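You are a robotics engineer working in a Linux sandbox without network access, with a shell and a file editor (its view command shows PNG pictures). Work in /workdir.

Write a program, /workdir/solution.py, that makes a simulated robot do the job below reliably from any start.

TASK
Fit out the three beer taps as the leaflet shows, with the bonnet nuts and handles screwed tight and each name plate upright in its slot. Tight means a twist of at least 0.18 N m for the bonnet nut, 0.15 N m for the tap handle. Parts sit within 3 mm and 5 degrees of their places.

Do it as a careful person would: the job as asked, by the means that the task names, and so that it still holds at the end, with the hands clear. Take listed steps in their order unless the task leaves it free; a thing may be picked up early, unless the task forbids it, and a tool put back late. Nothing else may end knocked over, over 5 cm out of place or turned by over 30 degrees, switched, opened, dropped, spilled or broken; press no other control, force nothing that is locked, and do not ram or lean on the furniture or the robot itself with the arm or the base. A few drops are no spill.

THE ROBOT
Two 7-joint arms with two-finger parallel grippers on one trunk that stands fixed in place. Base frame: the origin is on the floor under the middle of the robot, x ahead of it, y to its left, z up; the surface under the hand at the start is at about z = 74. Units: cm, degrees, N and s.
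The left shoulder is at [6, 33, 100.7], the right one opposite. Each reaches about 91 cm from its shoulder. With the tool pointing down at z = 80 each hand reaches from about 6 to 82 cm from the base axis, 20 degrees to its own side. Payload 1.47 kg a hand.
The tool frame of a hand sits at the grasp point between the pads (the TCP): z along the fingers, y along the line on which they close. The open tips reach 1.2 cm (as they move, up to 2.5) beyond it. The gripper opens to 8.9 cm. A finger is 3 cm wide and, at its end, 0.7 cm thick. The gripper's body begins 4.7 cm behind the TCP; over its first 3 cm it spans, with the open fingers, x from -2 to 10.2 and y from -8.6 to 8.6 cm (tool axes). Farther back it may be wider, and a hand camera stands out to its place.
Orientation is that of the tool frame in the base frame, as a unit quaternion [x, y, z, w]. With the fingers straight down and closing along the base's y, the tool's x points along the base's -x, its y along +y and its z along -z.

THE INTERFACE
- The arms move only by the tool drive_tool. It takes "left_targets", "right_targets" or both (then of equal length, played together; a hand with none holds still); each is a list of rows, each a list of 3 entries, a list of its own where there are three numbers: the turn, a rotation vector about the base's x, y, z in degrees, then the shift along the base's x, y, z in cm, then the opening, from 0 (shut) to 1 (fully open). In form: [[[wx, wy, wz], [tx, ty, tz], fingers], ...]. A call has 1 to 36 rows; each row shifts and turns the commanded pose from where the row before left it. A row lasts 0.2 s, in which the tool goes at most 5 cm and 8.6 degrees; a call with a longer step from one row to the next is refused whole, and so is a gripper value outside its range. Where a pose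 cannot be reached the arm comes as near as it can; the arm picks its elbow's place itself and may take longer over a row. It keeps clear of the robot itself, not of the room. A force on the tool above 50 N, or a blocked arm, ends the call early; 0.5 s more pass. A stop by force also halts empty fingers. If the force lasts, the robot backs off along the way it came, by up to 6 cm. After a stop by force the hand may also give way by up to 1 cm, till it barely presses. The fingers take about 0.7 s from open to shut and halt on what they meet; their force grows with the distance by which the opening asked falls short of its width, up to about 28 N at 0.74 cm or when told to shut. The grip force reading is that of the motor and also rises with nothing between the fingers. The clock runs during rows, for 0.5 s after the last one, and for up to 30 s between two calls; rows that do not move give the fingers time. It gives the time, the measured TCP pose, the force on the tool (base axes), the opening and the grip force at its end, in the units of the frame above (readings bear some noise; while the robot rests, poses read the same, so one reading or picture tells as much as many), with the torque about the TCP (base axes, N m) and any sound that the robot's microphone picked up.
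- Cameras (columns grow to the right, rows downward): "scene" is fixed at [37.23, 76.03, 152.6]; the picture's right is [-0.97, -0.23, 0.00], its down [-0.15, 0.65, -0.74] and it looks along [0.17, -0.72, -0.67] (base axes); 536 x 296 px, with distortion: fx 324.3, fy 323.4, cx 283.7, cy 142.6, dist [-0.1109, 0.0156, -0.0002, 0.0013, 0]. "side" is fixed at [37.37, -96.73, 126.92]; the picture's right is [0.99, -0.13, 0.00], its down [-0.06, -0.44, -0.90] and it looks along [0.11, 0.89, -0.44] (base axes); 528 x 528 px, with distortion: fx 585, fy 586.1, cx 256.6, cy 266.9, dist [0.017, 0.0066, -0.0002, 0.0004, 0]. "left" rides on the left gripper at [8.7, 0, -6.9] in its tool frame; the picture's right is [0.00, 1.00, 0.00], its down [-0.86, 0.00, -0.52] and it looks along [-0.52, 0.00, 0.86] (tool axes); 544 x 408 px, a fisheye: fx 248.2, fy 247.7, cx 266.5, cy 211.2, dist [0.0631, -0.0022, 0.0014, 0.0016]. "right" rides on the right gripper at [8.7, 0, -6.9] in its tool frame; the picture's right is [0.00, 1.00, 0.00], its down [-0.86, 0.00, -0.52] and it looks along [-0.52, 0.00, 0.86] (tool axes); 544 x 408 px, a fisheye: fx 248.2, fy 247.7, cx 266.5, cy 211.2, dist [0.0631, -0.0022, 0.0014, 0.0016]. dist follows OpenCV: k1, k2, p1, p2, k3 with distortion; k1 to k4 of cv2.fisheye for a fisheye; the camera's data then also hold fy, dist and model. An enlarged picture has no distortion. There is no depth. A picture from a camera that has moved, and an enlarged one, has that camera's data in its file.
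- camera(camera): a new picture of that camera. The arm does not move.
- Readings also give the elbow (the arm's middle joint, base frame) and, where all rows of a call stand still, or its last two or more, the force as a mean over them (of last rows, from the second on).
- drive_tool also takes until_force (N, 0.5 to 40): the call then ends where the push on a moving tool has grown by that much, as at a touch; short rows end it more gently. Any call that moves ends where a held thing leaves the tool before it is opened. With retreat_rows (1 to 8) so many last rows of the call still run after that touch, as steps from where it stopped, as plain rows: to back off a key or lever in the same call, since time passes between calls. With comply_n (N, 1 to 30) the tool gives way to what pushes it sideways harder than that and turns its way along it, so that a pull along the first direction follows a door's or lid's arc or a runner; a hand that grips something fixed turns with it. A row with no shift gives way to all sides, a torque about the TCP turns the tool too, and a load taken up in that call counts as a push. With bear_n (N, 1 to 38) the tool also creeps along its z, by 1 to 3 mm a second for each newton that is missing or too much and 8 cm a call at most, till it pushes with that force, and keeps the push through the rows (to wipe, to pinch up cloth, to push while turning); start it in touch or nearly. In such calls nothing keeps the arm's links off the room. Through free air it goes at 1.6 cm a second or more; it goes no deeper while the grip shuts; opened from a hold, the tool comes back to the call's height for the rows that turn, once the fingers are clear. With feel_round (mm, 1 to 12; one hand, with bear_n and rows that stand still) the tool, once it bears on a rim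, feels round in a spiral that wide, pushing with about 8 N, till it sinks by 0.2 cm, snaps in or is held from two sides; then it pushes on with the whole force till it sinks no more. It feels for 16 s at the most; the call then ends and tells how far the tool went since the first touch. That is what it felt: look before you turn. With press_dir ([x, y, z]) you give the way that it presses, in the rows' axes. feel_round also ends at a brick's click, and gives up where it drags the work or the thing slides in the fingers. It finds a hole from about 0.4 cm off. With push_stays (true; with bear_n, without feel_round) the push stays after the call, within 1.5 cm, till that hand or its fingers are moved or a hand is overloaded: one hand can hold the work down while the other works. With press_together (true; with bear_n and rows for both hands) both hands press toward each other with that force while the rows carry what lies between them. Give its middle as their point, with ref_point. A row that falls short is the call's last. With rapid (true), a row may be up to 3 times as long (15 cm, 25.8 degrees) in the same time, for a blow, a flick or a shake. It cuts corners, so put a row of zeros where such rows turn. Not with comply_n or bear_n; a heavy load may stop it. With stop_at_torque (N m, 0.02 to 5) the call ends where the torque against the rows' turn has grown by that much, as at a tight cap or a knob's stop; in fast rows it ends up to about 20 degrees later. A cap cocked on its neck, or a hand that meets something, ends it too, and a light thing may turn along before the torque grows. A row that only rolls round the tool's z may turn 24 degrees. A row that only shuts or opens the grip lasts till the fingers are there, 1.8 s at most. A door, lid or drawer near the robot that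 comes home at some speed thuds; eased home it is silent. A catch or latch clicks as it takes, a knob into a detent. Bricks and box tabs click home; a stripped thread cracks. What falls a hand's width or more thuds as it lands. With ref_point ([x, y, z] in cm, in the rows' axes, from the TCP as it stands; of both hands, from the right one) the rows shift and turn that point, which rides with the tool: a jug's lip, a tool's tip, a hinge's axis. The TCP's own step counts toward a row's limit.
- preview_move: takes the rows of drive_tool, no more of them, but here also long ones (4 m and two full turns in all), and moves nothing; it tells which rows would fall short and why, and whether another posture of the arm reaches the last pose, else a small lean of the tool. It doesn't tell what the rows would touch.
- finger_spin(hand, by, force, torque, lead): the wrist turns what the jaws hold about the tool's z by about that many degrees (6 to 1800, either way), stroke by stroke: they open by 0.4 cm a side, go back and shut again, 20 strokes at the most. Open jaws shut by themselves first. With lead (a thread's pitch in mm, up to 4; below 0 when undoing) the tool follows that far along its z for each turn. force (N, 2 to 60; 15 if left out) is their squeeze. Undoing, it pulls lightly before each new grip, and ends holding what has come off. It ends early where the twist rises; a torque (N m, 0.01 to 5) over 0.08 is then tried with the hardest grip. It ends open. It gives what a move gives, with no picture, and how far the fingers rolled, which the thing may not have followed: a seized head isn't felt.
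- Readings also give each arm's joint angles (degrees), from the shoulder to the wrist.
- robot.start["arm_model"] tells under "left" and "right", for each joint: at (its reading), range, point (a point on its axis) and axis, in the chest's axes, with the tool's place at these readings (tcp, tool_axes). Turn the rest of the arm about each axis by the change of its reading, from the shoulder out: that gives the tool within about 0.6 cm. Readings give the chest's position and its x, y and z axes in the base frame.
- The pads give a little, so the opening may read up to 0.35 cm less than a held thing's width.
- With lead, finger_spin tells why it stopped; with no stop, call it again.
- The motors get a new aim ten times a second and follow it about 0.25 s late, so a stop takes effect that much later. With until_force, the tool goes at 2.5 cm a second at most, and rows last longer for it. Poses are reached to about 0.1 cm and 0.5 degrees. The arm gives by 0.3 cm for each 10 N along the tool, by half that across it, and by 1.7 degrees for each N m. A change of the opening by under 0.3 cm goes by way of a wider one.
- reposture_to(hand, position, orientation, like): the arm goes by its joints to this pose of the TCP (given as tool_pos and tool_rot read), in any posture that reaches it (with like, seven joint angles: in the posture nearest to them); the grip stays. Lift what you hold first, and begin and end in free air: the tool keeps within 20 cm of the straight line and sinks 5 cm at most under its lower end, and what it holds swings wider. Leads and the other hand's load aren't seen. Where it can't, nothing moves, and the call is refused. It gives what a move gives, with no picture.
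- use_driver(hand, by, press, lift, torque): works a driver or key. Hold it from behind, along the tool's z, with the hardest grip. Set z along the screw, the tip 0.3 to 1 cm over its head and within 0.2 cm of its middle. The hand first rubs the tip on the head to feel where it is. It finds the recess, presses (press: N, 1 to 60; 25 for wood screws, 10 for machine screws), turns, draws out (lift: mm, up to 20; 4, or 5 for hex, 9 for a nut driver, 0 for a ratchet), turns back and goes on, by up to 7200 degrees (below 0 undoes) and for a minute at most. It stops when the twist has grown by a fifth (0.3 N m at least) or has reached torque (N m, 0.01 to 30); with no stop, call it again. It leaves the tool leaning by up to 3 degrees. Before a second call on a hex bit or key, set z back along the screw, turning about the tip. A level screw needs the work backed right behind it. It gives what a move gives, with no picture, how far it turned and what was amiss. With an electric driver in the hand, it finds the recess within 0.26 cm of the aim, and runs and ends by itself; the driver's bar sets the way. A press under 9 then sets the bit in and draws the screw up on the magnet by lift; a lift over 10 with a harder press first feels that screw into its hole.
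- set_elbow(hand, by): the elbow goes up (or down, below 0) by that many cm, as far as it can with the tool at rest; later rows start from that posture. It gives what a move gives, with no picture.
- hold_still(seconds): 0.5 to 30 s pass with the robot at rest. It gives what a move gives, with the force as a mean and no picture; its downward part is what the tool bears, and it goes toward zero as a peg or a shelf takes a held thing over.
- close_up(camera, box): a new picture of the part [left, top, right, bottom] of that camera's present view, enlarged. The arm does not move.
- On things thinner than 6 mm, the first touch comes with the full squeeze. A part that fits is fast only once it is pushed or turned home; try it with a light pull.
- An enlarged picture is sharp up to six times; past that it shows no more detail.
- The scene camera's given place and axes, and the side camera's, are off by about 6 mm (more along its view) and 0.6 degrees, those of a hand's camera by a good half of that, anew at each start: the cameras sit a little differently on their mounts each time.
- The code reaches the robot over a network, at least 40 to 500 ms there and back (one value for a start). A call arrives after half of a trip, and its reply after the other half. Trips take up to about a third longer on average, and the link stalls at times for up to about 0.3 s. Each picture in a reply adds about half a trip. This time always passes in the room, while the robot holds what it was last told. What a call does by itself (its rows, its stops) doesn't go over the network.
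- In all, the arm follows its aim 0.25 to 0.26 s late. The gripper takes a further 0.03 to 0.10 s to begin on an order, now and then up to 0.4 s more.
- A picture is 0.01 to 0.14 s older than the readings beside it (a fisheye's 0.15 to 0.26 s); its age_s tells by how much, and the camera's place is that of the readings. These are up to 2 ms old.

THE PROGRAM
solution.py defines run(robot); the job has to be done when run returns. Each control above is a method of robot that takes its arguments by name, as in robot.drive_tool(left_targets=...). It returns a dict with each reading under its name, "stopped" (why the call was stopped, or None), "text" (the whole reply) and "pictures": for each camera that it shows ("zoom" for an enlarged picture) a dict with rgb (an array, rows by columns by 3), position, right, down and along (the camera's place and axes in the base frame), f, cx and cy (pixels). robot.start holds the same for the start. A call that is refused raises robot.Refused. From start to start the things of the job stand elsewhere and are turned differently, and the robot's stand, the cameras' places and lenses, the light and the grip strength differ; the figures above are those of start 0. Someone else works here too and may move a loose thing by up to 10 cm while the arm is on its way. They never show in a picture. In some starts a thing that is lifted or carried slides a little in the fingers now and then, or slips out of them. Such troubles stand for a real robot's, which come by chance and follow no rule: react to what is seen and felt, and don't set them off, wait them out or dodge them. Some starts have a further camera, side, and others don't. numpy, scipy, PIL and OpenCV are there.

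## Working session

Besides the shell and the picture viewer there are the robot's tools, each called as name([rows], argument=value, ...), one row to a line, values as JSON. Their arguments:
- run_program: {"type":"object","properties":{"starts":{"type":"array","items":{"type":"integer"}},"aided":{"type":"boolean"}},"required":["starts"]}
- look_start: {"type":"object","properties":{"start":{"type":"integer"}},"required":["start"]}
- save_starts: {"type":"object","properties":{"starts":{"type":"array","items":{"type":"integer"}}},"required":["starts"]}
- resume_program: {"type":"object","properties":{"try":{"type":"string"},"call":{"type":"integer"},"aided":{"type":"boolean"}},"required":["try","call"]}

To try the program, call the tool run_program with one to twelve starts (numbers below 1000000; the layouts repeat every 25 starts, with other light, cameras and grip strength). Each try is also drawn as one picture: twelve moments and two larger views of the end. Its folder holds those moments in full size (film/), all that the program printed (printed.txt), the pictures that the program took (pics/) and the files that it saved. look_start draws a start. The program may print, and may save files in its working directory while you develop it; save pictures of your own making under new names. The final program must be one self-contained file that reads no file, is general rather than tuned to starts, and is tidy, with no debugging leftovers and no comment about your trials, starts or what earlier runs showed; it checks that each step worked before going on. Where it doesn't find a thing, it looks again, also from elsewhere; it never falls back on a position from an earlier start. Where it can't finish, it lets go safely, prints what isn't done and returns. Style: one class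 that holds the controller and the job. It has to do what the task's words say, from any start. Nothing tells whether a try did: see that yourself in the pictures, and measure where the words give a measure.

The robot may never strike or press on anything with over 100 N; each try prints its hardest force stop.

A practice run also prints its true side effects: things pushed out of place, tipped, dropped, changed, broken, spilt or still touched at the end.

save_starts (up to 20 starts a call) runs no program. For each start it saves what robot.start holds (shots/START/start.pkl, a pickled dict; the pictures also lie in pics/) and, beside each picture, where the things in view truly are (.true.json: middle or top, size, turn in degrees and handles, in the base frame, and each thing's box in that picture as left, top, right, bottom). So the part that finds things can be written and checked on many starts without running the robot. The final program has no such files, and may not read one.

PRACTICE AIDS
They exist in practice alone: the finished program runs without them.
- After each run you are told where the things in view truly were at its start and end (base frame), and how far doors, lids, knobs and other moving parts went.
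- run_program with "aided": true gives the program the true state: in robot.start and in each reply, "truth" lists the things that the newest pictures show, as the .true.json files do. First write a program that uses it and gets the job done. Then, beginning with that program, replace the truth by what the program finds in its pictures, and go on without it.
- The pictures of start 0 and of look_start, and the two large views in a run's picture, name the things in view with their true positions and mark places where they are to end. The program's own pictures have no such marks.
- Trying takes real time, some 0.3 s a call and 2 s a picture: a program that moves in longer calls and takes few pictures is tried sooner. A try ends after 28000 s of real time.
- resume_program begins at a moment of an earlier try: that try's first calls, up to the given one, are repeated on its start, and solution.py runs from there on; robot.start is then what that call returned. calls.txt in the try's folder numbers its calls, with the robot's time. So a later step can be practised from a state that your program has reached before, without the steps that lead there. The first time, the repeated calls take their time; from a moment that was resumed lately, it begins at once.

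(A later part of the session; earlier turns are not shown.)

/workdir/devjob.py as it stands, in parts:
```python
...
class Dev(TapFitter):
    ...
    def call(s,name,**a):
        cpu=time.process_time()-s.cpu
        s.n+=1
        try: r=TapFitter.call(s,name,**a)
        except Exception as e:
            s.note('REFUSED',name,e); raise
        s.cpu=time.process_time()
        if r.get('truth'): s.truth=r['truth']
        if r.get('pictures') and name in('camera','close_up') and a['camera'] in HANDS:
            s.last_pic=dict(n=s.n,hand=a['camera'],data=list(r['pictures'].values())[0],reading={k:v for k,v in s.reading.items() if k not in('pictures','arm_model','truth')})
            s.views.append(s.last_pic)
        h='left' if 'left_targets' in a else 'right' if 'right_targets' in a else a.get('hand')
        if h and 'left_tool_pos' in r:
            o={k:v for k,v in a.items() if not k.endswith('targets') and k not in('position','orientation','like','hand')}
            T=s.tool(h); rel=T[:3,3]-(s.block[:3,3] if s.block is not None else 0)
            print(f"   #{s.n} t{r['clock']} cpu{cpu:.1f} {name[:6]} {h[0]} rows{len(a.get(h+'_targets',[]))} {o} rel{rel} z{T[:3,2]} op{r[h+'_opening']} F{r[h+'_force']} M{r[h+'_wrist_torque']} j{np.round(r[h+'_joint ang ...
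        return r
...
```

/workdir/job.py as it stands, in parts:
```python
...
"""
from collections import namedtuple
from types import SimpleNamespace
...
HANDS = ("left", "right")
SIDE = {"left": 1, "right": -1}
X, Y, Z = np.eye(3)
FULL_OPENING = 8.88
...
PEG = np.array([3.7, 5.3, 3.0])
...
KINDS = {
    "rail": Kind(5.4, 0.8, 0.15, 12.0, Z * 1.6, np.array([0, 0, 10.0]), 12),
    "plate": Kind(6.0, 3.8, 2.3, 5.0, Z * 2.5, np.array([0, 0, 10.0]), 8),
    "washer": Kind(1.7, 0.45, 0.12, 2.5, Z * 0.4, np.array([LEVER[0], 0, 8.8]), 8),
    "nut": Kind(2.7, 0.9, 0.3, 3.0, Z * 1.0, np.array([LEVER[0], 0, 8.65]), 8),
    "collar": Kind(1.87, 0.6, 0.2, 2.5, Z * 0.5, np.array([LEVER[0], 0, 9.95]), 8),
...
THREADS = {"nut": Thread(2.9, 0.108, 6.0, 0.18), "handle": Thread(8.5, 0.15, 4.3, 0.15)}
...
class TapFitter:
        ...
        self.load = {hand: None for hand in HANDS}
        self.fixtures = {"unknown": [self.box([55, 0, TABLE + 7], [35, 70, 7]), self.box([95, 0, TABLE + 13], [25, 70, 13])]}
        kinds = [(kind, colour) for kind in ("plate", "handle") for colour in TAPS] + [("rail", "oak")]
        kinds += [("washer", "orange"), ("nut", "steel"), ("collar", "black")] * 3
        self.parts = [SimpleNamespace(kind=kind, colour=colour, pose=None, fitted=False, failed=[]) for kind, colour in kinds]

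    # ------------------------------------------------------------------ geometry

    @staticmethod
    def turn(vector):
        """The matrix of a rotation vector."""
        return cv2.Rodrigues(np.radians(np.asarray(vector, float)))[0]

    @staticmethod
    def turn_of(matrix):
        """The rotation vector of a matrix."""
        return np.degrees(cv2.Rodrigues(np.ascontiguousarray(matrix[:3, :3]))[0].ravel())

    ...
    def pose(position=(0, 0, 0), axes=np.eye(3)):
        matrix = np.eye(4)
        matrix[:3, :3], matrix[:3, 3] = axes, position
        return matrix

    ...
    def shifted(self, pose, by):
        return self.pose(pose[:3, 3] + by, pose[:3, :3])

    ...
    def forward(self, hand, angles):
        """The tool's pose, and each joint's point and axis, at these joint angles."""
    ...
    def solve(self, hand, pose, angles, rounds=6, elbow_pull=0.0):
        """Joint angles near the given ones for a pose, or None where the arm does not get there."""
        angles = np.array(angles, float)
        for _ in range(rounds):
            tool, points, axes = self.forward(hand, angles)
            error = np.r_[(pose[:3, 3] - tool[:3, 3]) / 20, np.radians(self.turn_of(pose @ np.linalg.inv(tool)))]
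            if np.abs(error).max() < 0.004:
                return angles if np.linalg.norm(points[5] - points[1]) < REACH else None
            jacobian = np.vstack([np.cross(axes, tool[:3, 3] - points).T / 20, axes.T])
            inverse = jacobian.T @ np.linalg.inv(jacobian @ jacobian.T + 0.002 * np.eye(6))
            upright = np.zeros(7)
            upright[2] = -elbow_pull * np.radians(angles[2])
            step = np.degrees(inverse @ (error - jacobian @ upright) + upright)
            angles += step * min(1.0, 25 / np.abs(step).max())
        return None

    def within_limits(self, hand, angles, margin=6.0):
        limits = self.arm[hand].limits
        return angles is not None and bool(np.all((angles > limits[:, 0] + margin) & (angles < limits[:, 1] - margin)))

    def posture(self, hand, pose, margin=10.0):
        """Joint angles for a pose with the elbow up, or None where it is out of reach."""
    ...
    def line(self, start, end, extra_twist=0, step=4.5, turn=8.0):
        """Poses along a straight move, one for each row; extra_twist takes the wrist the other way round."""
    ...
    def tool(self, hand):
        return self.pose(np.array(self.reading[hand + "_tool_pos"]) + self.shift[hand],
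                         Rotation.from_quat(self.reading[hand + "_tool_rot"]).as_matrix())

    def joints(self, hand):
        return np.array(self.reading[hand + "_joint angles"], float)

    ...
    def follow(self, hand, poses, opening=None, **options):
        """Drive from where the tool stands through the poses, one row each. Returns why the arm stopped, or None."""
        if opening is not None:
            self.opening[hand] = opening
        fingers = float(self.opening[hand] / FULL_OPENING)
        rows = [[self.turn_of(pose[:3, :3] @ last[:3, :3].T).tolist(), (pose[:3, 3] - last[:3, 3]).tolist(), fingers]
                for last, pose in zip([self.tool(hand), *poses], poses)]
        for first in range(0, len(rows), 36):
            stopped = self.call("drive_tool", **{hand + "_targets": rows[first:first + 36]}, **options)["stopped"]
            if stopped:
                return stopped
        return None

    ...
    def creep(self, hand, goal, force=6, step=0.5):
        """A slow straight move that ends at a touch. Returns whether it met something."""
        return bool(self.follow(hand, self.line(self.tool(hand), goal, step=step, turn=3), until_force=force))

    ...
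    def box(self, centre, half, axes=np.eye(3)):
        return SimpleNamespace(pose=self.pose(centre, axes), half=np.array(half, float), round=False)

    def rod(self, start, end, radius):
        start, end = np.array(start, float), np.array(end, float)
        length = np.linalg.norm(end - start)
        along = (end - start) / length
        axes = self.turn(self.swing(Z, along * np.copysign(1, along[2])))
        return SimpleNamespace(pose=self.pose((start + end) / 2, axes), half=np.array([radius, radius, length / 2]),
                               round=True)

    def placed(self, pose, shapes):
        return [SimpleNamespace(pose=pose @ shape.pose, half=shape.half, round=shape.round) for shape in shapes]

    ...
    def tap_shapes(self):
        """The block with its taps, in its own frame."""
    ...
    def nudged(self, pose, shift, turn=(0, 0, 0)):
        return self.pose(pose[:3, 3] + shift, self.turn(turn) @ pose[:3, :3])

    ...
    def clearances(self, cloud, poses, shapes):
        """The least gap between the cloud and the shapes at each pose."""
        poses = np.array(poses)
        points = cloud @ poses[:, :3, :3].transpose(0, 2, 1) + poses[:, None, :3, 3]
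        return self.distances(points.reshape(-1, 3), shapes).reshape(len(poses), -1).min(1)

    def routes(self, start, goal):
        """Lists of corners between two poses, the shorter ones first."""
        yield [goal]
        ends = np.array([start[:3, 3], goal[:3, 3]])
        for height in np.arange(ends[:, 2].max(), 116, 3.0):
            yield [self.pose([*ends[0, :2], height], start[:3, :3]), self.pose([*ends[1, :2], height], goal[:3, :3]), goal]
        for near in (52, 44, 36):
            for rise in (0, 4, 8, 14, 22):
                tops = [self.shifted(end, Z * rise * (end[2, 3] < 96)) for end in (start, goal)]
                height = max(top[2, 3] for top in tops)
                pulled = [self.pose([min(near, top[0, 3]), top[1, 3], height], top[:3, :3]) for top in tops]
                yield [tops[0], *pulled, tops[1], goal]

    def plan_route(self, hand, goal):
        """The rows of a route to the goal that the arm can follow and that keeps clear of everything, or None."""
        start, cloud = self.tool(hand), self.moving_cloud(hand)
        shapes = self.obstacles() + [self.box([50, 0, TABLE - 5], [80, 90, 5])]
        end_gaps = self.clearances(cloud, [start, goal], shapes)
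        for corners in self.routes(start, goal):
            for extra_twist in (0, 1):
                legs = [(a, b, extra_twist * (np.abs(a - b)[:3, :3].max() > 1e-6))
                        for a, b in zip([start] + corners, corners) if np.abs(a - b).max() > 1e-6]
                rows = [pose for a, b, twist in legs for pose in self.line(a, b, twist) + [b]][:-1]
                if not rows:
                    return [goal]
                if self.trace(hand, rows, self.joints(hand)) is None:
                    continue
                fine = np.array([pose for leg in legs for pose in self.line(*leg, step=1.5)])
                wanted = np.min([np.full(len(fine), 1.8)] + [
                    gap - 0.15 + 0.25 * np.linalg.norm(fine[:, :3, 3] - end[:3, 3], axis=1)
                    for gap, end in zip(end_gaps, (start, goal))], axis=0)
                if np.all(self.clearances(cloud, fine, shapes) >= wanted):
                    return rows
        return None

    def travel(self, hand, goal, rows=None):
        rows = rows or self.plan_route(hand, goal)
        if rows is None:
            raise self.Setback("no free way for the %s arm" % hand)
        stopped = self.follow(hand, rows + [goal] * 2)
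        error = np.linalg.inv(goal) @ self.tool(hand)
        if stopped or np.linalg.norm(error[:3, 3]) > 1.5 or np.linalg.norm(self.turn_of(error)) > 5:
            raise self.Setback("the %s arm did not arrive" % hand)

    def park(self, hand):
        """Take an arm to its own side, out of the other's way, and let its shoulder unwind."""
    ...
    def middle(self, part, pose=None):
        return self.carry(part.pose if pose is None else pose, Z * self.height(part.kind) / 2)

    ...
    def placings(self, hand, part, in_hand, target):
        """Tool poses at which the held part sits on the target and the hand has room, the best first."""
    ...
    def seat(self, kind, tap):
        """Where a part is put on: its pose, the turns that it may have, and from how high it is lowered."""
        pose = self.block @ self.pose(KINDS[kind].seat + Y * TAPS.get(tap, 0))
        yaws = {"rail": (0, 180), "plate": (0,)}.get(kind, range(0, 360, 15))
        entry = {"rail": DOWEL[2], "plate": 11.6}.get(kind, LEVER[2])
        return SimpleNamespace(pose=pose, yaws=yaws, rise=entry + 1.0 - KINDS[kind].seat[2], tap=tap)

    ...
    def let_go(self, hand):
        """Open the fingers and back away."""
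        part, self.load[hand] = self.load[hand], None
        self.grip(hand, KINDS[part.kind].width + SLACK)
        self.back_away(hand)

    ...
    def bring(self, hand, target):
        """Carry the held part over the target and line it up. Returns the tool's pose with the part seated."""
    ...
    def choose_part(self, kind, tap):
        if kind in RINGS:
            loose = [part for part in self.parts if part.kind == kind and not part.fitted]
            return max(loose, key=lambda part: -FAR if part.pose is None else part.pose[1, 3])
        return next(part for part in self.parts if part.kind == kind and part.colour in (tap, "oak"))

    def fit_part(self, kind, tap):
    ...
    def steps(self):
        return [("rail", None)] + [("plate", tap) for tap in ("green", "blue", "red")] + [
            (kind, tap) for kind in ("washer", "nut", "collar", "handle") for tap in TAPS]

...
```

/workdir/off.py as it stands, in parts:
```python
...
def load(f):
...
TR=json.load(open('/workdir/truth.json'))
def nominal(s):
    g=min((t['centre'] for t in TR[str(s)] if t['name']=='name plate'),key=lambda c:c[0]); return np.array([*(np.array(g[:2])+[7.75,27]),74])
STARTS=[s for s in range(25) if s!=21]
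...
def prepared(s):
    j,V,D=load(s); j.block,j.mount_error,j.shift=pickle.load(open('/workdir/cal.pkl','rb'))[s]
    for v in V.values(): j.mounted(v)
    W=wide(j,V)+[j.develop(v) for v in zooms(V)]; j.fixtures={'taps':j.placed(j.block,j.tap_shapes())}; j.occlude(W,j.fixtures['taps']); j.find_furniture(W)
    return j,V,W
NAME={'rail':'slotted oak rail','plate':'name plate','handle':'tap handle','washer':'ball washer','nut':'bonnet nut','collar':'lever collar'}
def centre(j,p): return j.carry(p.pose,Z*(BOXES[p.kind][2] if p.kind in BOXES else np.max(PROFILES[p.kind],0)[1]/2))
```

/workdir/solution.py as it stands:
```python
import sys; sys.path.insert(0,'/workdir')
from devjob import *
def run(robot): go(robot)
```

```bash
cd /workdir && cut -c1-250 runs/013_start0/printed.txt | head -60; tail -32 runs/013_start0/solution.py; cut -c1-250 runs/010_start0/printed.txt | tail -12
```

```text
grip 47.1 [-20.24  -8.03  77.07] [-0.1 -0.1 29.7] F [0.0, -0.2, -0.8] T [-0.02, 0.01, -0.04] 2.69 27.6 -110.1 
over 52.6 [-1.000e-02  2.000e-02  8.888e+01] [-1.000e-01 -0.000e+00  1.101e+02] F [-0.2, 1.0, 0.2] T [0.02, 0.02, -0.02] 2.69 28.2 -54.0 
feel 59.6 [-0.24  0.21 85.69] [ -0.    0.3 110.1] F [0.6, -0.4, 0.8] T [0.01, 0.02, 0.01] 2.69 27.7 -54.9 nd): it sank and bears again, or is held from two sides; the comm
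['the left tool went since the first touch: [-0.3, 0.25, -2.67]', 'stopped in row 2 (left hand): it sank and bears again, or is held from two sides; the commanded pose is now the measured one']
stroke 120 62.5 [ 0.000e+00 -6.000e-02  8.564e+01] [ -0.1  -0.3 -10.2] F [7.0, -4.4, -5.1] T [-0.01, -0.19, 0.05] 2.66 12.1 -167.8 
stroke 240 68.6 [ 0.00e+00 -7.00e-02  8.56e+01] [  0.1  -0.3 -10.3] F [7.1, -4.3, 0.3] T [-0.07, -0.15, 0.04] 2.64 11.7 -167.0 
stroke 360 75.2 [ 4.000e-02 -7.000e-02  8.557e+01] [  0.1  -0.2 -10.1] F [6.3, -4.9, 0.0] T [-0.11, -0.16, -0.02] 2.66 11.1 -166.4 
stroke 480 81.7 [-7.00e-02 -7.00e-02  8.55e+01] [  0.1  -0.3 -10.2] F [4.5, -3.9, -0.6] T [-0.12, -0.11, 0.02] 2.65 10.9 -166.0 
stroke 600 87.8 [ 6.000e-02 -7.000e-02  8.545e+01] [  0.   -0.3 -10.3] F [6.4, -5.1, 0.3] T [-0.12, -0.12, 0.04] 2.63 11.5 -166.1 
stroke 720 94.0 [ 4.000e-02 -6.000e-02  8.536e+01] [ -0.1  -0.3 -10.3] F [6.5, -4.1, 0.9] T [-0.13, -0.15, 0.0] 2.64 10.6 -165.7 
stroke 840 99.7 [ 5.000e-02 -8.000e-02  8.529e+01] [  0.1  -0.5 -10.1] F [6.6, -5.5, 0.0] T [-0.1, -0.15, 0.06] 2.64 11.3 -165.1 
stroke 960 105.8 [ 4.000e-02 -9.000e-02  8.522e+01] [  0.1  -0.3 -10.3] F [6.3, -5.1, 0.1] T [-0.11, -0.17, 0.07] 2.63 11.5 -165.0 
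stroke 1080 111.4 [-4.000e-02 -6.000e-02  8.521e+01] [  0.1  -0.5 -10.1] F [4.4, -3.6, 0.6] T [-0.11, -0.12, 0.03] 2.62 11.1 -164.5 
stroke 1200 117.2 [-5.000e-02 -6.000e-02  8.517e+01] [  0.1  -0.5 -10.2] F [4.4, -4.2, 0.5] T [-0.09, -0.08, 0.03] 2.62 11.6 -164.4 
stroke 1320 123.3 [ 0.000e+00 -8.000e-02  8.507e+01] [  0.   -0.3 -10.2] F [4.3, -4.2, 0.2] T [-0.09, -0.13, 0.04] 2.66 11.3 -164.5 
stroke 1440 129.0 [ 6.000e-02 -7.000e-02  8.503e+01] [  0.1  -0.2 -10.2] F [8.0, -4.5, 0.1] T [-0.14, -0.17, 0.02] 2.63 10.9 -164.4 
stroke 1560 134.8 [-1.100e-01 -5.000e-02  8.501e+01] [  0.2  -0.2 -10.1] F [3.9, -4.2, -1.0] T [-0.06, -0.06, 0.01] 2.62 11.1 -164.1 
stroke 1680 140.9 [-4.000e-02 -6.000e-02  8.493e+01] [  0.2  -0.2 -10.1] F [4.5, -3.2, 0.2] T [-0.1, -0.1, -0.02] 2.65 10.7 -164.0 
stroke 1800 147.1 [-5.000e-02 -5.000e-02  8.484e+01] [  0.1  -0.2 -10.1] F [4.9, -3.2, -0.1] T [-0.09, -0.15, 0.02] 2.67 11.1 -163.9 
stroke 1920 153.6 [-1.000e-02 -6.000e-02  8.483e+01] [  0.1  -0.2 -10.4] F [5.7, -3.5, -0.1] T [-0.09, -0.11, 0.05] 2.65 10.9 -164.1 
stroke 2040 160.1 [-3.000e-02 -7.000e-02  8.471e+01] [  0.1  -0.3 -10.1] F [4.3, -3.2, -0.8] T [-0.11, -0.1, 0.03] 2.64 10.8 -163.9 
stroke 2160 166.4 [-2.000e-02 -6.000e-02  8.468e+01] [  0.   -0.1 -10.1] F [5.9, -3.4, 0.1] T [-0.1, -0.15, 0.08] 2.65 10.7 -163.9 
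stroke 2280 171.2 [-0.19  0.15 84.58] [-1.000e-01  5.000e-01  1.059e+02] F [1.3, -0.9, 1.0] T [-0.03, 0.0, -0.08] 2.7 11.3 -54.9 nd): the torque grew by the amount asked; the commanded pose is n
real 189.63441586494446
creep 172.3 [-0.16  0.12 84.59] [ -0.3   0.5 102.1] F [0.7, -0.3, -1.2] T [0.02, 0.02, 0.24] 2.66 26.7 -58.3 
creep 173.5 [-0.16  0.14 84.59] [-0.3  0.4 98.4] F [1.6, -2.1, 0.6] T [0.04, -0.03, 0.2] 2.66 26.6 -61.8 
creep 174.7 [-0.15  0.17 84.59] [-0.1  0.5 94.5] F [0.0, 0.7, 0.5] T [0.01, -0.14, 0.25] 2.66 26.7 -65.5 
creep 175.8 [-0.14  0.16 84.59] [-0.3  0.4 90.6] F [2.2, -0.8, 0.0] T [-0.02, 0.05, 0.29] 2.69 26.8 -69.2 
creep 176.9 [-0.12  0.19 84.59] [-0.3  0.5 86.6] F [3.2, -0.3, 0.2] T [-0.04, -0.04, 0.35] 2.69 27.3 -72.9 
grip 186.6 [-21.41   2.03  76.84] [ 0.1 -0.1 29.9] F [-0.3, -0.3, 0.0] T [-0.02, -0.01, -0.01] 1.87 27.9 -114.6 
feel 196.4 [-2.000e-02 -4.000e-02  8.677e+01] [ 0.  -0.1 29.9] F [0.0, -0.7, 1.6] T [0.04, 0.0, 0.01] 1.81 27.5 -125.3 nd): it sank and bears again, or is held from two sides; the comm
['the left tool went since the first touch: [-0.06, 0.0, -2.97]', 'stopped in row 2 (left hand): it sank and bears again, or is held from two sides; the commanded pose is now the measured one']
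grip 204.0 [-6.84 18.76 83.46] [ 0.   0.3 30.3] F [0.2, 1.2, -0.5] T [0.0, -0.03, -0.06] 2.76 27.8 -146.1 
over 213.5 [-1.300e-01  1.000e-02  9.658e+01] [  0.    0.4 -79.9] F [0.0, -0.5, -0.4] T [0.02, 0.01, 0.02] 2.76 28.7 121.2 
feel 231.0 [-2.000e-02 -1.400e-01  9.602e+01] [  0.4  -0.1 -80.7] F [-1.3, 0.4, 8.2] T [0.0, 0.1, -0.01] 2.76 28.1 120.6 
['the left tool went since the first touch: [0.07, -0.12, -0.43]']
real 273.4832372665405
    def st(tag):
        p,Rr=d.pose(h); l=d.last; print(tag,l['clock'],(p-L).round(2),(Rr*DOWN.inv()).as_rotvec(degrees=True).round(1),'F',l['left_force'],'T',l['left_wrist_torque'],l['left_opening'],l['left_gripper_force'],l['left_joint angles'][6],'' if not l['stopped'] else l['stopped'][25:90])
    L=np.array([56.95,11.06,0])
    R=ori(30)
    def pick(xy,z,op):
        d.move(h,[*xy,93],R,op); d.move(h,[*xy,z],R); d.grip(h,0); st('grip'); d.move(h,[*xy,max(93,z+15)])
    d.grip(h,.35); d.move(h,L+[0,0,93])
    pick([36.74,3.01],77.0,.5)
    d.move(h,L+[0,0,90.5],ori(110)); d.move(h,L+[0,0,88.9]); st('over')
    r=drive([[Z,Z,0]]*2,bear_n=8,feel_round=3); st('feel'); print(msg(r))
    tot=0; pitch=.1
    op_open=3.5/8.88; op_shut=2.3/8.88
    for i in range(30):
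        dz=pitch*20/360
        r=drive([[Z,Z,op_shut]]*3+[[[0,0,-20],[0,0,-dz],op_shut]]*6,stop_at_torque=.1); tot+=120
        st(f'stroke {tot}')
        if r['stopped']: break
        drive([[Z,Z,op_open]]*2+[[[0,0,20],Z,op_open]]*6)
    print('real',time.time()-t0)
    for i in range(8):
        r=drive([[[0,0,-2],Z,0]]*2); st('creep')
        if abs(r['left_wrist_torque'][2])>.3: break
    d.grip(h,.5); d.move(h,L+[0,0,93],R)
    pick([35.52,13.1],76.8,.35)
    d.move(h,L+[0,0,91],R); d.move(h,L+[0,0,90.0],R)
    r=drive([[Z,Z,0]]*2,bear_n=8,feel_round=3); st('feel'); print(msg(r))
    d.grip(h,.35); d.move(h,L+[0,0,93],R); d.zoom(h,L+[0,0,85],55,f'c_end')
    pick([50.02,29.8],83.5,.55)
    d.move(h,L+[0,0,98],ori(300-180)); d.move(h,L+[0,0,96.7],ori(280)); st('over')
    r=drive([[Z,Z,0]]*2,bear_n=8,feel_round=3); st('feel'); print(msg(r))
    print('real',time.time()-t0)
    d.save()
spin t 178.0 [56.78, 11.01, 85.23] [-0.131, 0.991, 0.005, 0.002] F [0.8, -0.8, 0.0] T [0.01, 0.0, 0.01] op 4.15 0.0 J [-3.4, 26.4, 30.5, 105.6, -17.2, 52.6, -129.8] None
['fingers rolled: 180.0', 'strokes: 2'] real 35.05202913284302
    [56.8, 11.0, 83.6] 19.0 0 [82.6, 84.6]
spin t 194.5 [56.87, 11.04, 85.14] [-0.131, 0.991, 0.002, 0.0] F [0.4, -0.3, -0.6] T [0.02, 0.02, -0.01] op 4.15 0.0 J [-4.1, 26.7, 31.1, 105.5, -17.2, 52.6, -129.9] None
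['fingers rolled: 180.0', 'strokes: 2'] real 51.35762596130371
    [56.8, 11.0, 83.5] -159.0 0 [82.5, 84.5]
spin t 211.5 [56.81, 11.01, 85.09] [-0.131, 0.991, 0.002, 0.004] F [-0.1, -0.5, 0.3] T [0.0, 0.0, 0.01] op 4.15 0.0 J [-4.4, 26.5, 31.5, 106.0, -17.8, 52.0, -129.5] None
['fingers rolled: 180.0', 'strokes: 2'] real 68.21094465255737
    [56.8, 11.0, 83.5] 21.0 0 [82.5, 84.5]
spin t 228.1 [56.79, 11.02, 85.0] [-0.13, 0.991, 0.001, 0.004] F [0.7, -0.2, -0.8] T [0.01, 0.04, -0.02] op 4.15 0.1 J [-4.7, 26.7, 31.9, 106.2, -18.1, 51.8, -129.4] None
['fingers rolled: 180.0', 'strokes: 2'] real 92.29556226730347
    [56.8, 11.0, 83.4] -157.0 0 [82.4, 84.4]
```

```bash
cd /workdir
cat > world.py <<'EOF'
# offline planning sandbox from the truth, with a kinematic fake robot
from off import *
import copy
C=pickle.load(open('/workdir/cal.pkl','rb')); P=pickle.load(open('/workdir/parts.pkl','rb'))
START=pickle.load(open('/workdir/runs/020_start4/log.pkl','rb'))['start']
class Fake:
    class Refused(Exception): pass
    def __init__(s): s.start=START; s.q={h:np.array(START[h+'_joint angles'],float) for h in HANDS}; s.op={h:8.88 for h in HANDS}; s.clock=0; s.short=0
    def reply(s,stopped=None):
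        r=dict(stopped=stopped,clock=round(s.clock,1),text='')
        for h in HANDS:
            T=s.j.forward(h,s.q[h])[0]; p=s.j.load[h]
            r.update({h+'_tool_pos':T[:3,3].tolist(),h+'_tool_rot':Rotation.from_matrix(T[:3,:3]).as_quat().tolist(),h+'_joint angles':s.q[h].tolist(),h+'_opening':max(s.op[h],KINDS[p.kind].width if p else 0),h+'_force':[0,0,0],h+'_wrist_torque':[0,0,0]})
        return r
    def drive_tool(s,**a):
        h='left' if 'left_targets' in a else 'right'; T=s.j.forward(h,s.q[h])[0]; s.clock+=.9
        for w,t,f in a[h+'_targets']:
            assert np.linalg.norm(t)<=5.001 and (np.linalg.norm(w)<=8.6 or abs(np.dot(w,T[:3,2]))>.999*np.linalg.norm(w)),(w,t)
            T=s.j.nudged(T,t,w); s.op[h]=f*8.88; s.clock+=.2; q=s.q[h]
            for k in range(8):
                tool,pts,ax=s.j.forward(h,q); e=np.r_[(T[:3,3]-tool[:3,3])/20,np.radians(s.j.turn_of(T@np.linalg.inv(tool)))]
                J=np.vstack([np.cross(ax,tool[:3,3]-pts).T/20,ax.T]); q=np.clip(q+np.degrees(J.T@np.linalg.solve(J@J.T+1e-4*np.eye(6),e)),*s.j.arm[h].limits.T)
                if abs(e).max()<2e-4: break
            s.q[h]=q
        return s.reply()
    def reposture_to(s,hand,like,**a): s.q[hand]=np.array(like); s.clock+=3; return s.reply()
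    def hold_still(s,seconds): s.clock+=seconds; return s.reply()
class Sim(TapFitter):
    def measure(s,*a,**k): return True
    def measure_held(s,*a,**k): return True
    def note(s,*w): s.notes.append(' '.join(map(str,w)))
def world(n,cls=Sim):
    r=Fake(); j=cls(r); r.j=j; j.notes=[]; j.reading=r.reply(); j.block=C[n][0].copy(); parts,fx=copy.deepcopy(P[n])
    tr=TR[str(n)]; errs=[]
    for p,q in zip(j.parts,parts):
        c=centre(j,q); t=min((t for t in tr if t['name']==NAME[q.kind]),key=lambda t:np.linalg.norm(np.array(t['centre'])-c))
        p.pose=j.shifted(q.pose,np.array(t['centre'])-c)
        if q.kind in('rail','plate'): p.pose[:3,:3]=j.turn(Z*((t['yaw']+180)%180-90))
    j.block=j.pose([*(nominal(n)[:2]-[.1,0]),74])
    j.fixtures={'taps':j.placed(j.block,j.tap_shapes()),'leaflet':fx['leaflet'],'boards':fx['boards'],
      'pegs':j.placed(j.shifted(fx['boards'][0].pose,-.45*Z),[j.rod(PEG*i*[1,1,0],PEG*[i,i,1],.9) for i in(-1,0,1)]),
      'rack':[x for p in j.parts if p.kind=='plate' for x in j.placed(p.pose,[j.box(Z*.7,[.8,3.6,.7])])]}
    return j
def rel(j,p): return (j.middle(p)-j.block[:3,3])[:2].round(1)
EOF
cat > t12.py <<'EOF'
from world import *
import sys,traceback
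class S(Sim):
    def put_on(s,hand,target):
        part=s.load[hand]; seated=s.bring(hand,target); s.creep(hand,seated); part.pose,part.fitted=target.pose,True; s.let_go(hand)
    def screw(s,part,hand): part.pose=s.shifted(part.pose,-.65*Z)
for n in [int(a) for a in sys.argv[1:]] or STARTS:
    j=world(n,S); t0=time.time(); msg=[]
    for h in HANDS: j.park(h)
    for k,tap in j.steps():
        p=j.choose_part(k,tap); r=rel(j,p)
        try: j.fit_part(k,tap)
        except j.Setback as e:
            msg.append(f'[{k} {tap} {r} {e}]'); t=j.seat(k,tap); p.pose=j.shifted(t.pose,-Z*.65*(k in THREADS)); p.fitted=True
            if 'free way' in str(e): pickle.dump((n,k,tap),open('fail.pkl','wb'))
            for h in HANDS: j.load[h]=None
    print(n,f'{time.time()-t0:.0f}s sim {j.robot.clock:.0f}',*msg,flush=True)
EOF
python t12.py 4 6 8 11
```

```text
4 51s sim 393 [nut red [13.4 -2.2] no free way for the left arm]
6 72s sim 371 [plate red [  2.4 -37. ] no free way for the right arm] [collar blue [-20.4  32.8] no free way for the left arm]
8 127s sim 419 [plate green [ -7.6 -27. ] no free way for the right arm] [collar green [-12.2  13.4] no free way for the left arm] [handle blue [-12.4   5.8] no free way for the left arm]
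11 70s sim 396 [collar red [-23.7  35.7] no free way for the left arm]
```

```bash
cd /workdir && cat > t13.py <<'EOF'
from world import *
import sys,traceback
class S(Sim):
    def put_on(s,hand,target):
        part=s.load[hand]
        try: seated=s.bring(hand,target)
        except s.Setback:
            print(part.kind,target.tap,hand,'q',s.joints(hand),s.tool(hand)[:3,3],s.tool(hand)[:3,0])
            for pose in list(s.placings(hand,part,part.in_hand,target))[:4]:
                goal=s.shifted(pose,Z*target.rise); print(' goal',goal[:3,3],goal[:3,0],s.posture(hand,goal))
                for tw in(0,1):
                    q=s.joints(hand)
                    for i,p in enumerate(s.line(s.tool(hand),goal,tw)):
                        q2=s.solve(hand,p,q)
                        if not s.within_limits(hand,q2,1): print('   fail',tw,i,q,q2); break
                        q=q2
                    else: print('   ok',tw,q)
            raise
        s.creep(hand,seated); part.pose,part.fitted=target.pose,True; s.let_go(hand)
    def screw(s,part,hand): part.pose=s.shifted(part.pose,-.65*Z)
for n in [int(a) for a in sys.argv[1:]] or STARTS:
    j=world(n,S); t0=time.time(); msg=[]
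    for h in HANDS: j.park(h)
    for k,tap in j.steps():
        p=j.choose_part(k,tap); r=rel(j,p)
        try: j.fit_part(k,tap)
        except j.Setback as e:
            msg.append(f'[{k} {tap} {r} {e}]'); t=j.seat(k,tap); p.pose=j.shifted(t.pose,-Z*.65*(k in THREADS)); p.fitted=True
            for h in HANDS: j.load[h]=None
    print(n,f'{time.time()-t0:.0f}s sim {j.robot.clock:.0f}',*msg,flush=True)
print(j.arm['left'].limits)
EOF
python t13.py 6 8 > a.txt & python t13.py 4 11 > b.txt; wait; cat a.txt b.txt
```

```text
plate red right q [ -9.06  26.47   6.71 105.23  -3.98  48.52  -0.4 ] [ 62.   -36.    83.03] [ 1. -0. -0.]
 goal [59.65 11.   91.03] [ 1. -0. -0.] [39.37 53.42  0.   46.45 -0.   80.09 39.37]
   ok 0 [ 33.4   53.97  13.76  46.43 -11.25  80.53  43.47]
   ok 1 [ 33.4   53.97  13.76  46.43 -11.25  80.53  43.47]
collar blue left q [ 21.85  -8.96 -24.35 156.45  -6.98  31.92 138.69] [39.2 33.8 80.7] [-0.71  0.71  0.  ]
 goal [51.75 -9.   90.75] [-0.5   0.87  0.  ] [ 42.55  32.36  -0.01  82.25   0.    65.38 162.55]
   ok 0 [ 44.52  32.39  -2.65  82.23   1.56  65.41 161.64]
   fail 1 3 [ 21.9   -8.23 -19.02 154.49  -4.78  33.4  165.56] [ 21.94  -7.89 -17.36 153.71  -4.13  33.9  174.51]
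 goal [51.75 -9.   90.75] [-0.97  0.26  0.  ] [  42.55   32.36   -0.01   82.25    0.     65.38 -152.45]
   fail 0 5 [ 34.48   2.53  -8.89 134.56   0.57  42.95 173.81] [ 36.44   6.33  -7.17 128.04   1.1   45.69 179.92]
   ok 1 [  37.34   32.48    6.93   82.32   -4.06   65.43 -150.05]
 goal [51.75 -9.   90.75] [-0.26  0.97  0.  ] [ 42.55  32.36  -0.01  82.25   0.    65.38 147.55]
   ok 0 [ 44.27  32.39  -2.31  82.23   1.36  65.41 146.76]
   fail 1 3 [ 22.01  -8.19 -18.89 154.38  -4.72  33.47 165.79] [ 22.1   -7.83 -17.2  153.56  -4.05  34.   174.82]
 goal [51.75 -9.   90.75] [-1. -0.  0.] [  42.55   32.36   -0.01   82.25    0.     65.38 -137.45]
   fail 0 4 [ 31.95  -0.86 -10.62 140.4   -0.25  40.45 172.89] [ 34.02   2.53  -8.44 134.56   0.54  42.95 180.65]
   ok 1 [  37.72   32.45    6.42   82.33   -3.77   65.41 -135.22]
6 109s sim 371 [plate red [  2.4 -37. ] no free way for the right arm] [collar blue [-20.4  32.8] no free way for the left arm]
plate green right q [  25.71   14.85   -5.57  122.64    2.11   42.59 -161.22] [ 52.   -16.    83.03] [-1.  0. -0.]
 goal [59.65 11.   91.03] [-1.  0. -0.] [  39.36   53.43    0.     46.44    0.     80.09 -140.63]
   ok 0 [  39.56   53.22   -0.45   46.82    0.37   79.9  -140.77]
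   ok 1 [  39.56   53.22   -0.45   46.82    0.37   79.9  -140.77]
collar green left q [ 16.14   3.38  -6.55 145.36  29.77  24.5  103.14] [47.37 24.45 81.  ] [-0.48  0.84 -0.26]
 goal [51.72 11.05 91.05] [-0.48  0.84 -0.26] [ 22.58   3.42   0.39 126.63  14.39  38.74 132.61]
   ok 0 [ 24.13   3.42  -1.2  126.57  14.51  38.84 132.51]
   ok 1 [ 24.13   3.42  -1.2  126.57  14.51  38.84 132.51]
 goal [51.73 11.06 91.05] [-0.25  0.93 -0.26] [ 21.17   5.06   0.56 123.65  17.47  43.52 114.81]
   ok 0 [ 22.93   5.08  -1.26 123.59  17.67  43.61 114.67]
   fail 1 8 [ 19.95   2.55  -8.03 142.53  26.18  27.83 172.18] [ 20.37   2.48  -8.15 142.14  25.78  28.26 180.76]
 goal [51.71 11.04 91.05] [-0.68  0.68 -0.26] [ 24.01   2.34   0.2  128.72   9.13  35.21 152.39]
   ok 0 [ 25.21   2.33  -1.02 128.66   9.22  35.3  152.31]
   fail 1 39 [  17.92    1.74    4.79  131.34   10.58   33.68 -171.21] [  17.95    1.84    5.07  130.82   10.19   33.99 -178.41]
 goal [51.75 11.06 91.05] [-0.    0.97 -0.26] [ 20.02   7.2    0.67 120.    18.63  48.92  98.85]
   ok 0 [ 21.73   7.21  -1.1  119.96  18.9   49.01  98.66]
   fail 1 8 [ 19.96   2.81  -8.17 141.76  25.8   29.11 172.72] [ 20.39   2.79  -8.32 141.26  25.41  29.7  181.33]
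handle blue left q [  29.48   -1.02   -4.13  139.42  -21.96   34.94 -107.31] [47.13 16.76 86.37] [-0.84 -0.48 -0.26]
 goal [51.68  0.96 96.42] [-0.84 -0.48 -0.26] [  40.95   13.06   -0.94  103.22  -16.15   59.52 -102.23]
   ok 0 [  37.45   13.09    2.92  103.17  -17.16   59.73 -101.56]
   ok 1 [  37.45   13.09    2.92  103.17  -17.16   59.73 -101.56]
 goal [51.67  0.98 96.42] [-0.93 -0.25 -0.26] [  40.01   10.57   -0.9   107.39  -14.81   54.06 -117.98]
   ok 0 [  36.43   10.59    2.94  107.34  -15.69   54.22 -117.39]
   fail 1 35 [ 40.53   7.2   -3.76 115.13 -15.3   50.01 170.33] [ 41.1    7.55  -4.09 114.31 -15.11  50.43 178.21]
 goal [51.69  0.94 96.42] [-0.68 -0.68 -0.26] [ 41.39  15.98  -0.82  98.42 -16.25  65.33 -87.61]
   ok 0 [ 38.43  16.     2.56  98.37 -17.26  65.55 -86.94]
   fail 1 8 [  31.45    0.82   -2.51  133.41  -20.45   40.39 -168.75] [  31.6     1.09   -2.25  132.61  -20.28   41.06 -176.44]
 goal [51.67  1.   96.42] [-0.97  0.   -0.26] [  38.66    8.62   -0.71  110.71  -11.97   49.37 -135.12]
   ok 0 [  35.44    8.63    2.68  110.68  -12.65   49.47 -134.65]
   fail 1 35 [ 39.29   6.25  -3.07 116.33 -12.73  46.96 169.11] [ 39.82   6.58  -3.37 115.55 -12.5   47.29 176.99]
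8 179s sim 419 [plate green [ -7.6 -27. ] no free way for the right arm] [collar green [-12.2  13.4] no free way for the left arm] [handle blue [-12.4   5.8] no free way for the left arm]
[[-175.  175.]
 [-116.  118.]
 [-175.  175.]
 [  -3.  181.]
 [-175.  175.]
 [ -95.  178.]
 [-175.  175.]]
nut red left q [ 33.46  67.76 -27.47  49.37  56.45  50.82 116.06] [77.93 -0.9  81.24] [-0.43  0.75 -0.5 ]
 goal [56.58 11.3  91.24] [-0.43  0.75 -0.5 ] [ 17.72   7.33   1.62 125.46  40.42  29.84 106.8 ]
   ok 0 [ 55.38   9.39 -37.34 124.5   48.69  33.63 101.48]
   ok 1 [ 55.38   9.39 -37.34 124.5   48.69  33.63 101.48]
 goal [56.5  11.25 91.24] [-0.61  0.61 -0.5 ] [ 21.64   5.54   1.01 130.06  34.4   19.51 127.51]
   ok 0 [ 65.38   7.96 -43.33 128.89  45.02  22.84 120.11]
   fail 1 37 [   4.95   14.42   18.19  122.42   26.12   18.47 -171.57] [   3.33   13.31   19.76  123.68   25.89   18.27 -179.26]
 goal [56.66 11.34 91.24] [-0.22  0.84 -0.5 ] [ 14.21  10.28   1.93 119.76  40.62  40.77  91.75]
   ok 0 [ 47.86  12.6  -33.86 118.67  48.85  45.45  86.83]
   fail 1 8 [ 40.94  56.42 -33.36  69.39  63.86  50.46 169.79] [ 41.83  55.33 -34.18  71.32  64.57  50.63 176.77]
 goal [56.45 11.17 91.24] [-0.75  0.43 -0.5 ] [ 23.15   4.78   0.81 133.56  14.09  12.15 160.95]
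   ok 0 [ 80.95   9.48 -56.08 131.8   37.11  15.49 143.78]
   fail 1 39 [   7.52    8.9    16.16  129.96    9.58   12.26 -172.4 ] [   6.21    7.64   17.4   131.24    8.94   12.09 -179.66]
4 73s sim 393 [nut red [13.4 -2.2] no free way for the left arm]
collar red left q [-35.59  -5.32  30.2  152.6    5.04  32.1   65.23] [41.  36.7 80.7] [ 0.26  0.97 -0.  ]
 goal [56.75 11.   90.75] [ 0.26  0.97 -0.  ] [ 23.43  18.88  -0.   102.64  -0.    58.49  98.43]
   ok 0 [-12.32  24.11  41.35 102.11 -18.05  60.58 110.55]
   ok 1 [-12.32  24.11  41.35 102.11 -18.05  60.58 110.55]
 goal [56.75 11.   90.75] [ 0.  1. -0.] [ 23.43  18.88  -0.   102.64  -0.    58.49 113.43]
   ok 0 [-11.92  23.96  40.85 102.12 -17.77  60.51 125.36]
   fail 1 35 [ -23.82   16.26   46.01  116.1   -14.55   53.32 -169.56] [ -23.93   17.55   47.06  114.63  -15.8    54.24 -176.09]
 goal [56.75 11.   90.75] [ 0.5   0.87 -0.  ] [ 23.43  18.88  -0.   102.64  -0.    58.49  83.43]
   ok 0 [-12.73  24.26  41.85 102.09 -18.33  60.64  95.74]
   fail 1 12 [-37.04  -2.12  41.91 143.13   2.33  38.45 172.1 ] [-36.96  -1.61  42.59 142.2    1.78  38.98 181.15]
 goal [56.75 11.   90.75] [-0.26  0.97 -0.  ] [ 23.43  18.88  -0.   102.64  -0.    58.49 128.43]
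   ok 0 [-11.51  23.81  40.34 102.14 -17.49  60.45 140.18]
   fail 1 35 [ -23.7    18.34   47.42  113.63  -16.48   54.84 -168.06] [ -23.72   19.77   48.49  112.03  -17.83   55.87 -174.56]
11 110s sim 396 [collar red [-23.7  35.7] no free way for the left arm]
[[-175.  175.]
 [-116.  118.]
 [-175.  175.]
 [  -3.  181.]
 [-175.  175.]
 [ -95.  178.]
 [-175.  175.]]
```

```bash
cd /workdir && python - <<'EOF'
import re
s=open('job.py').read()
old=s[s.index("                fine = np.array([pose for leg in legs"):s.index("        return None\n\n    def travel(self")]
new='''                fine = np.array([pose for leg in legs for pose in self.line(*leg, step=1.5)])
                wanted = np.full(len(fine), 1.8)
                for gap, end in zip(end_gaps, (start, goal)):
                    aside = np.linalg.norm(fine[:, :2, 3] - end[:2, 3], axis=1) + 5 * np.abs(fine - end)[:, :3, :3].max((1, 2))
                    wanted = np.minimum(wanted, min(gap - 0.15, 0.5) + 0.25 * aside)
                if all(np.all(self.clearances(cloud, fine[first::5], shapes) >= wanted[first::5]) for first in range(min(5, len(fine)))):
                    return rows
'''
s=s.replace(old,new)
open('job.py','w').write(s)
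EOF
python -m cProfile -s cumtime t12.py 8 | head -45
```

```text
8 26s sim 423 [plate green [ -7.6 -27. ] no free way for the right arm]
         4760130 function calls (4744467 primitive calls) in 26.907 seconds

   Ordered by: cumulative time

   ncalls  tottime  percall  cumtime  percall filename:lineno(function)
    397/1    0.007    0.000   26.909   26.909 {built-in method builtins.exec}
        1    0.001    0.001   26.908   26.908 t12.py:1(<module>)
       16    0.001    0.000   25.543    1.596 job.py:1319(fit_part)
       16    0.001    0.000   13.582    0.849 job.py:1151(fetch)
       23    0.001    0.000   12.463    0.542 job.py:846(travel_to_any)
       16    0.002    0.000   12.226    0.764 job.py:1176(hover_over)
       43    0.039    0.001   12.044    0.280 job.py:805(plan_route)
       16    0.001    0.000   11.960    0.747 t12.py:4(put_on)
       16    0.001    0.000   11.156    0.697 job.py:1222(bring)
     4233    0.728    0.000   10.119    0.002 job.py:162(solve)
      299    0.024    0.000    9.454    0.032 job.py:207(trace)
    15426    2.869    0.000    8.310    0.001 job.py:151(forward)
       32    0.037    0.001    8.152    0.255 job.py:1119(transfers)
   158836    7.322    0.000    7.322    0.000 {Rodrigues}
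      888    1.050    0.001    7.143    0.008 job.py:786(clearances)
      134    0.226    0.002    6.778    0.051 job.py:1074(gaps)
       16    0.004    0.000    6.603    0.413 job.py:1087(free_grasps)
   141355    0.466    0.000    6.379    0.000 job.py:113(turn)
      888    4.485    0.005    6.040    0.007 job.py:747(distances)
      164    0.023    0.000    3.982    0.024 job.py:230(follow)
      173    0.002    0.000    3.832    0.022 job.py:224(call)
      172    0.275    0.002    3.826    0.022 world.py:15(drive_tool)
       39    0.002    0.000    2.360    0.061 job.py:828(travel)
       69    0.016    0.000    1.990    0.029 job.py:1107(placings)
       57    0.005    0.000    1.875    0.033 __init__.py:1(<module>)
       18    0.001    0.000    1.711    0.095 job.py:837(park)
    17481    0.124    0.000    1.673    0.000 job.py:118(turn_of)
     1163    0.341    0.000    1.543    0.001 job.py:197(line)
    14222    0.436    0.000    1.420    0.000 numeric.py:1556(cross)
       79    0.001    0.000    1.408    0.018 job.py:246(creep)
       16    0.002    0.000    1.258    0.079 job.py:1189(take)
      205    0.001    0.000    1.179    0.006 {built-in method builtins.all}
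       16    0.012    0.001    1.166    0.073 job.py:1054(grasps)
       16    0.000    0.000    1.158    0.072 job.py:932(make_way)
    86863    1.132    0.000    1.132    0.000 {method 'reduce' of 'numpy.ufunc' objects}
      353    0.016    0.000    1.068    0.003 job.py:182(posture)
      111    0.000    0.000    1.003    0.009 {built-in method builtins.next}
       34    0.000    0.000    0.990    0.029 job.py:1225(<genexpr>)
    42666    0.247    0.000    0.885    0.000 numeric.py:1482(moveaxis)
```

```bash
cd /workdir && python - <<'EOF'
s=open('job.py').read()
old=s[s.index("    def routes(self, start, goal):"):s.index("    def plan_route(self")]
new='''    def routes(self, start, goal):
        """Lists of corners between two poses: straight, over the top, and then by way of random points."""
        yield [goal]
        ends = np.array([start[:3, 3], goal[:3, 3]])
        for height in np.arange(ends[:, 2].max(), 116, 3.0):
            yield [self.pose([*ends[0, :2], height], start[:3, :3]), self.pose([*ends[1, :2], height], goal[:3, :3]), goal]
        for attempt in range(50):
            tops = [self.shifted(end, Z * self.random.uniform(0, max(1, 101 - end[2, 3]))) for end in (start, goal)]
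            via = ends[0] + self.random.uniform(0.1, 0.9) * (ends[1] - ends[0]) + self.random.uniform([-14, -8, 0], [3, 8, 0])
            via[2] = self.random.uniform(92, 106)
            yield [tops[0], self.pose(via, tops[attempt % 2][:3, :3]), tops[1], goal]

'''
s=s.replace(old,new)
old=s[s.index('        """The matrix of a rotation vector."""'):s.index("    @staticmethod\n    def turn_of")]
new='''        """The matrix of a rotation vector."""
        angle = math.hypot(*vector) + 1e-12
        x, y, z = (float(value) / angle for value in vector)
        cross = np.array([[0, -z, y], [z, 0, -x], [-y, x, 0]])
        return IDENTITY + math.sin(math.radians(angle)) * cross + (1 - math.cos(math.radians(angle))) * cross @ cross

'''
s=s.replace(old,new).replace("X, Y, Z = np.eye(3)","X, Y, Z = IDENTITY = np.eye(3)").replace("from collections import namedtuple","import math\nfrom collections import namedtuple")
open('job.py','w').write(s)
EOF
python t12.py 0 1 2 3 4 5 6 7 8 9 10 11 > a.txt & python t12.py 12 13 14 15 16 17 18 19 20 22 23 24 > b.txt; wait; cat a.txt b.txt
```

```text
0 15s sim 375 [washer blue [-10.9 -12.1] no way to take the washer]
1 15s sim 362 [washer green [-12.9   9.7] no way to take the washer] [handle blue [ 4.1 21.5] no way to take the handle]
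2 18s sim 415 [washer blue [-6.1  5.7] no way to take the washer]
3 45s sim 381 [collar green [ 4.8 11.6] no way to take the collar]
4 18s sim 407
5 18s sim 373 [washer green [-3.8  3.4] no way to take the washer] [washer blue [-6.1 -6. ] no way to take the washer]
6 28s sim 380 [nut blue [ 19.8 -24.4] no free way for the right arm]
7 13s sim 393 [handle green [-8.9  6.6] no way to take the handle]
8 16s sim 434
9 15s sim 371 [collar blue [-6.4  6.6] no way to take the collar] [handle green [-5.4 -3.3] no way to take the handle]
10 19s sim 337 [rail None [-6.7  5.9] no way to take the rail] [collar red [-0.9 51.4] no way to take the collar] [handle red [-6.8 29.8] no way to take the handle] [handle green [ 2.8 18.7] no way to take the handle] [handle blue [ 4.8 49.5] no free way for the left arm]
11 16s sim 399
12 19s sim 385 [rail None [-18.2   4.9] no way to take the rail]
13 15s sim 377 [washer red [ 4.9 39.4] no way to take the washer]
14 12s sim 365 [plate red [  2.3 -37. ] no way to take the plate] [washer blue [-10.   2.] no way to take the washer]
15 16s sim 422 [nut red [19.  -9.5] the fingers met something beside the nut] [nut blue [ 16.1 -19.1] the fingers met something beside the nut]
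16 10s sim 339 [nut red [-9.8 -6.5] no way to take the nut] [collar blue [ 4.6 -3. ] no way to take the collar]
17 12s sim 383 [washer green [-5.2  6.4] no way to take the washer]
18 22s sim 389 [rail None [-6.4  4.7] no way to take the rail] [plate red [  2.3 -37. ] no free way for the right arm] [collar green [ 5.3 16.3] no way to take the collar]
19 22s sim 404 [washer blue [-7.5  2.6] no way to take the washer] [collar blue [ 4.2 -4. ] no way to take the collar]
20 15s sim 390 [nut red [-7.1 -4.4] no way to take the nut]
22 12s sim 339 [washer blue [-10.9  12.1] no way to take the washer] [collar blue [-8.4  6.7] no way to take the collar]
23 13s sim 397 [nut red [ 5.1 -5.2] no way to take the nut] [handle blue [-7.3  7.5] no way to take the handle]
24 73s sim 384 [washer blue [-12.3  13.6] no free way for the left arm] [nut green [ 12.4 -30.4] no free way for the right arm]
```

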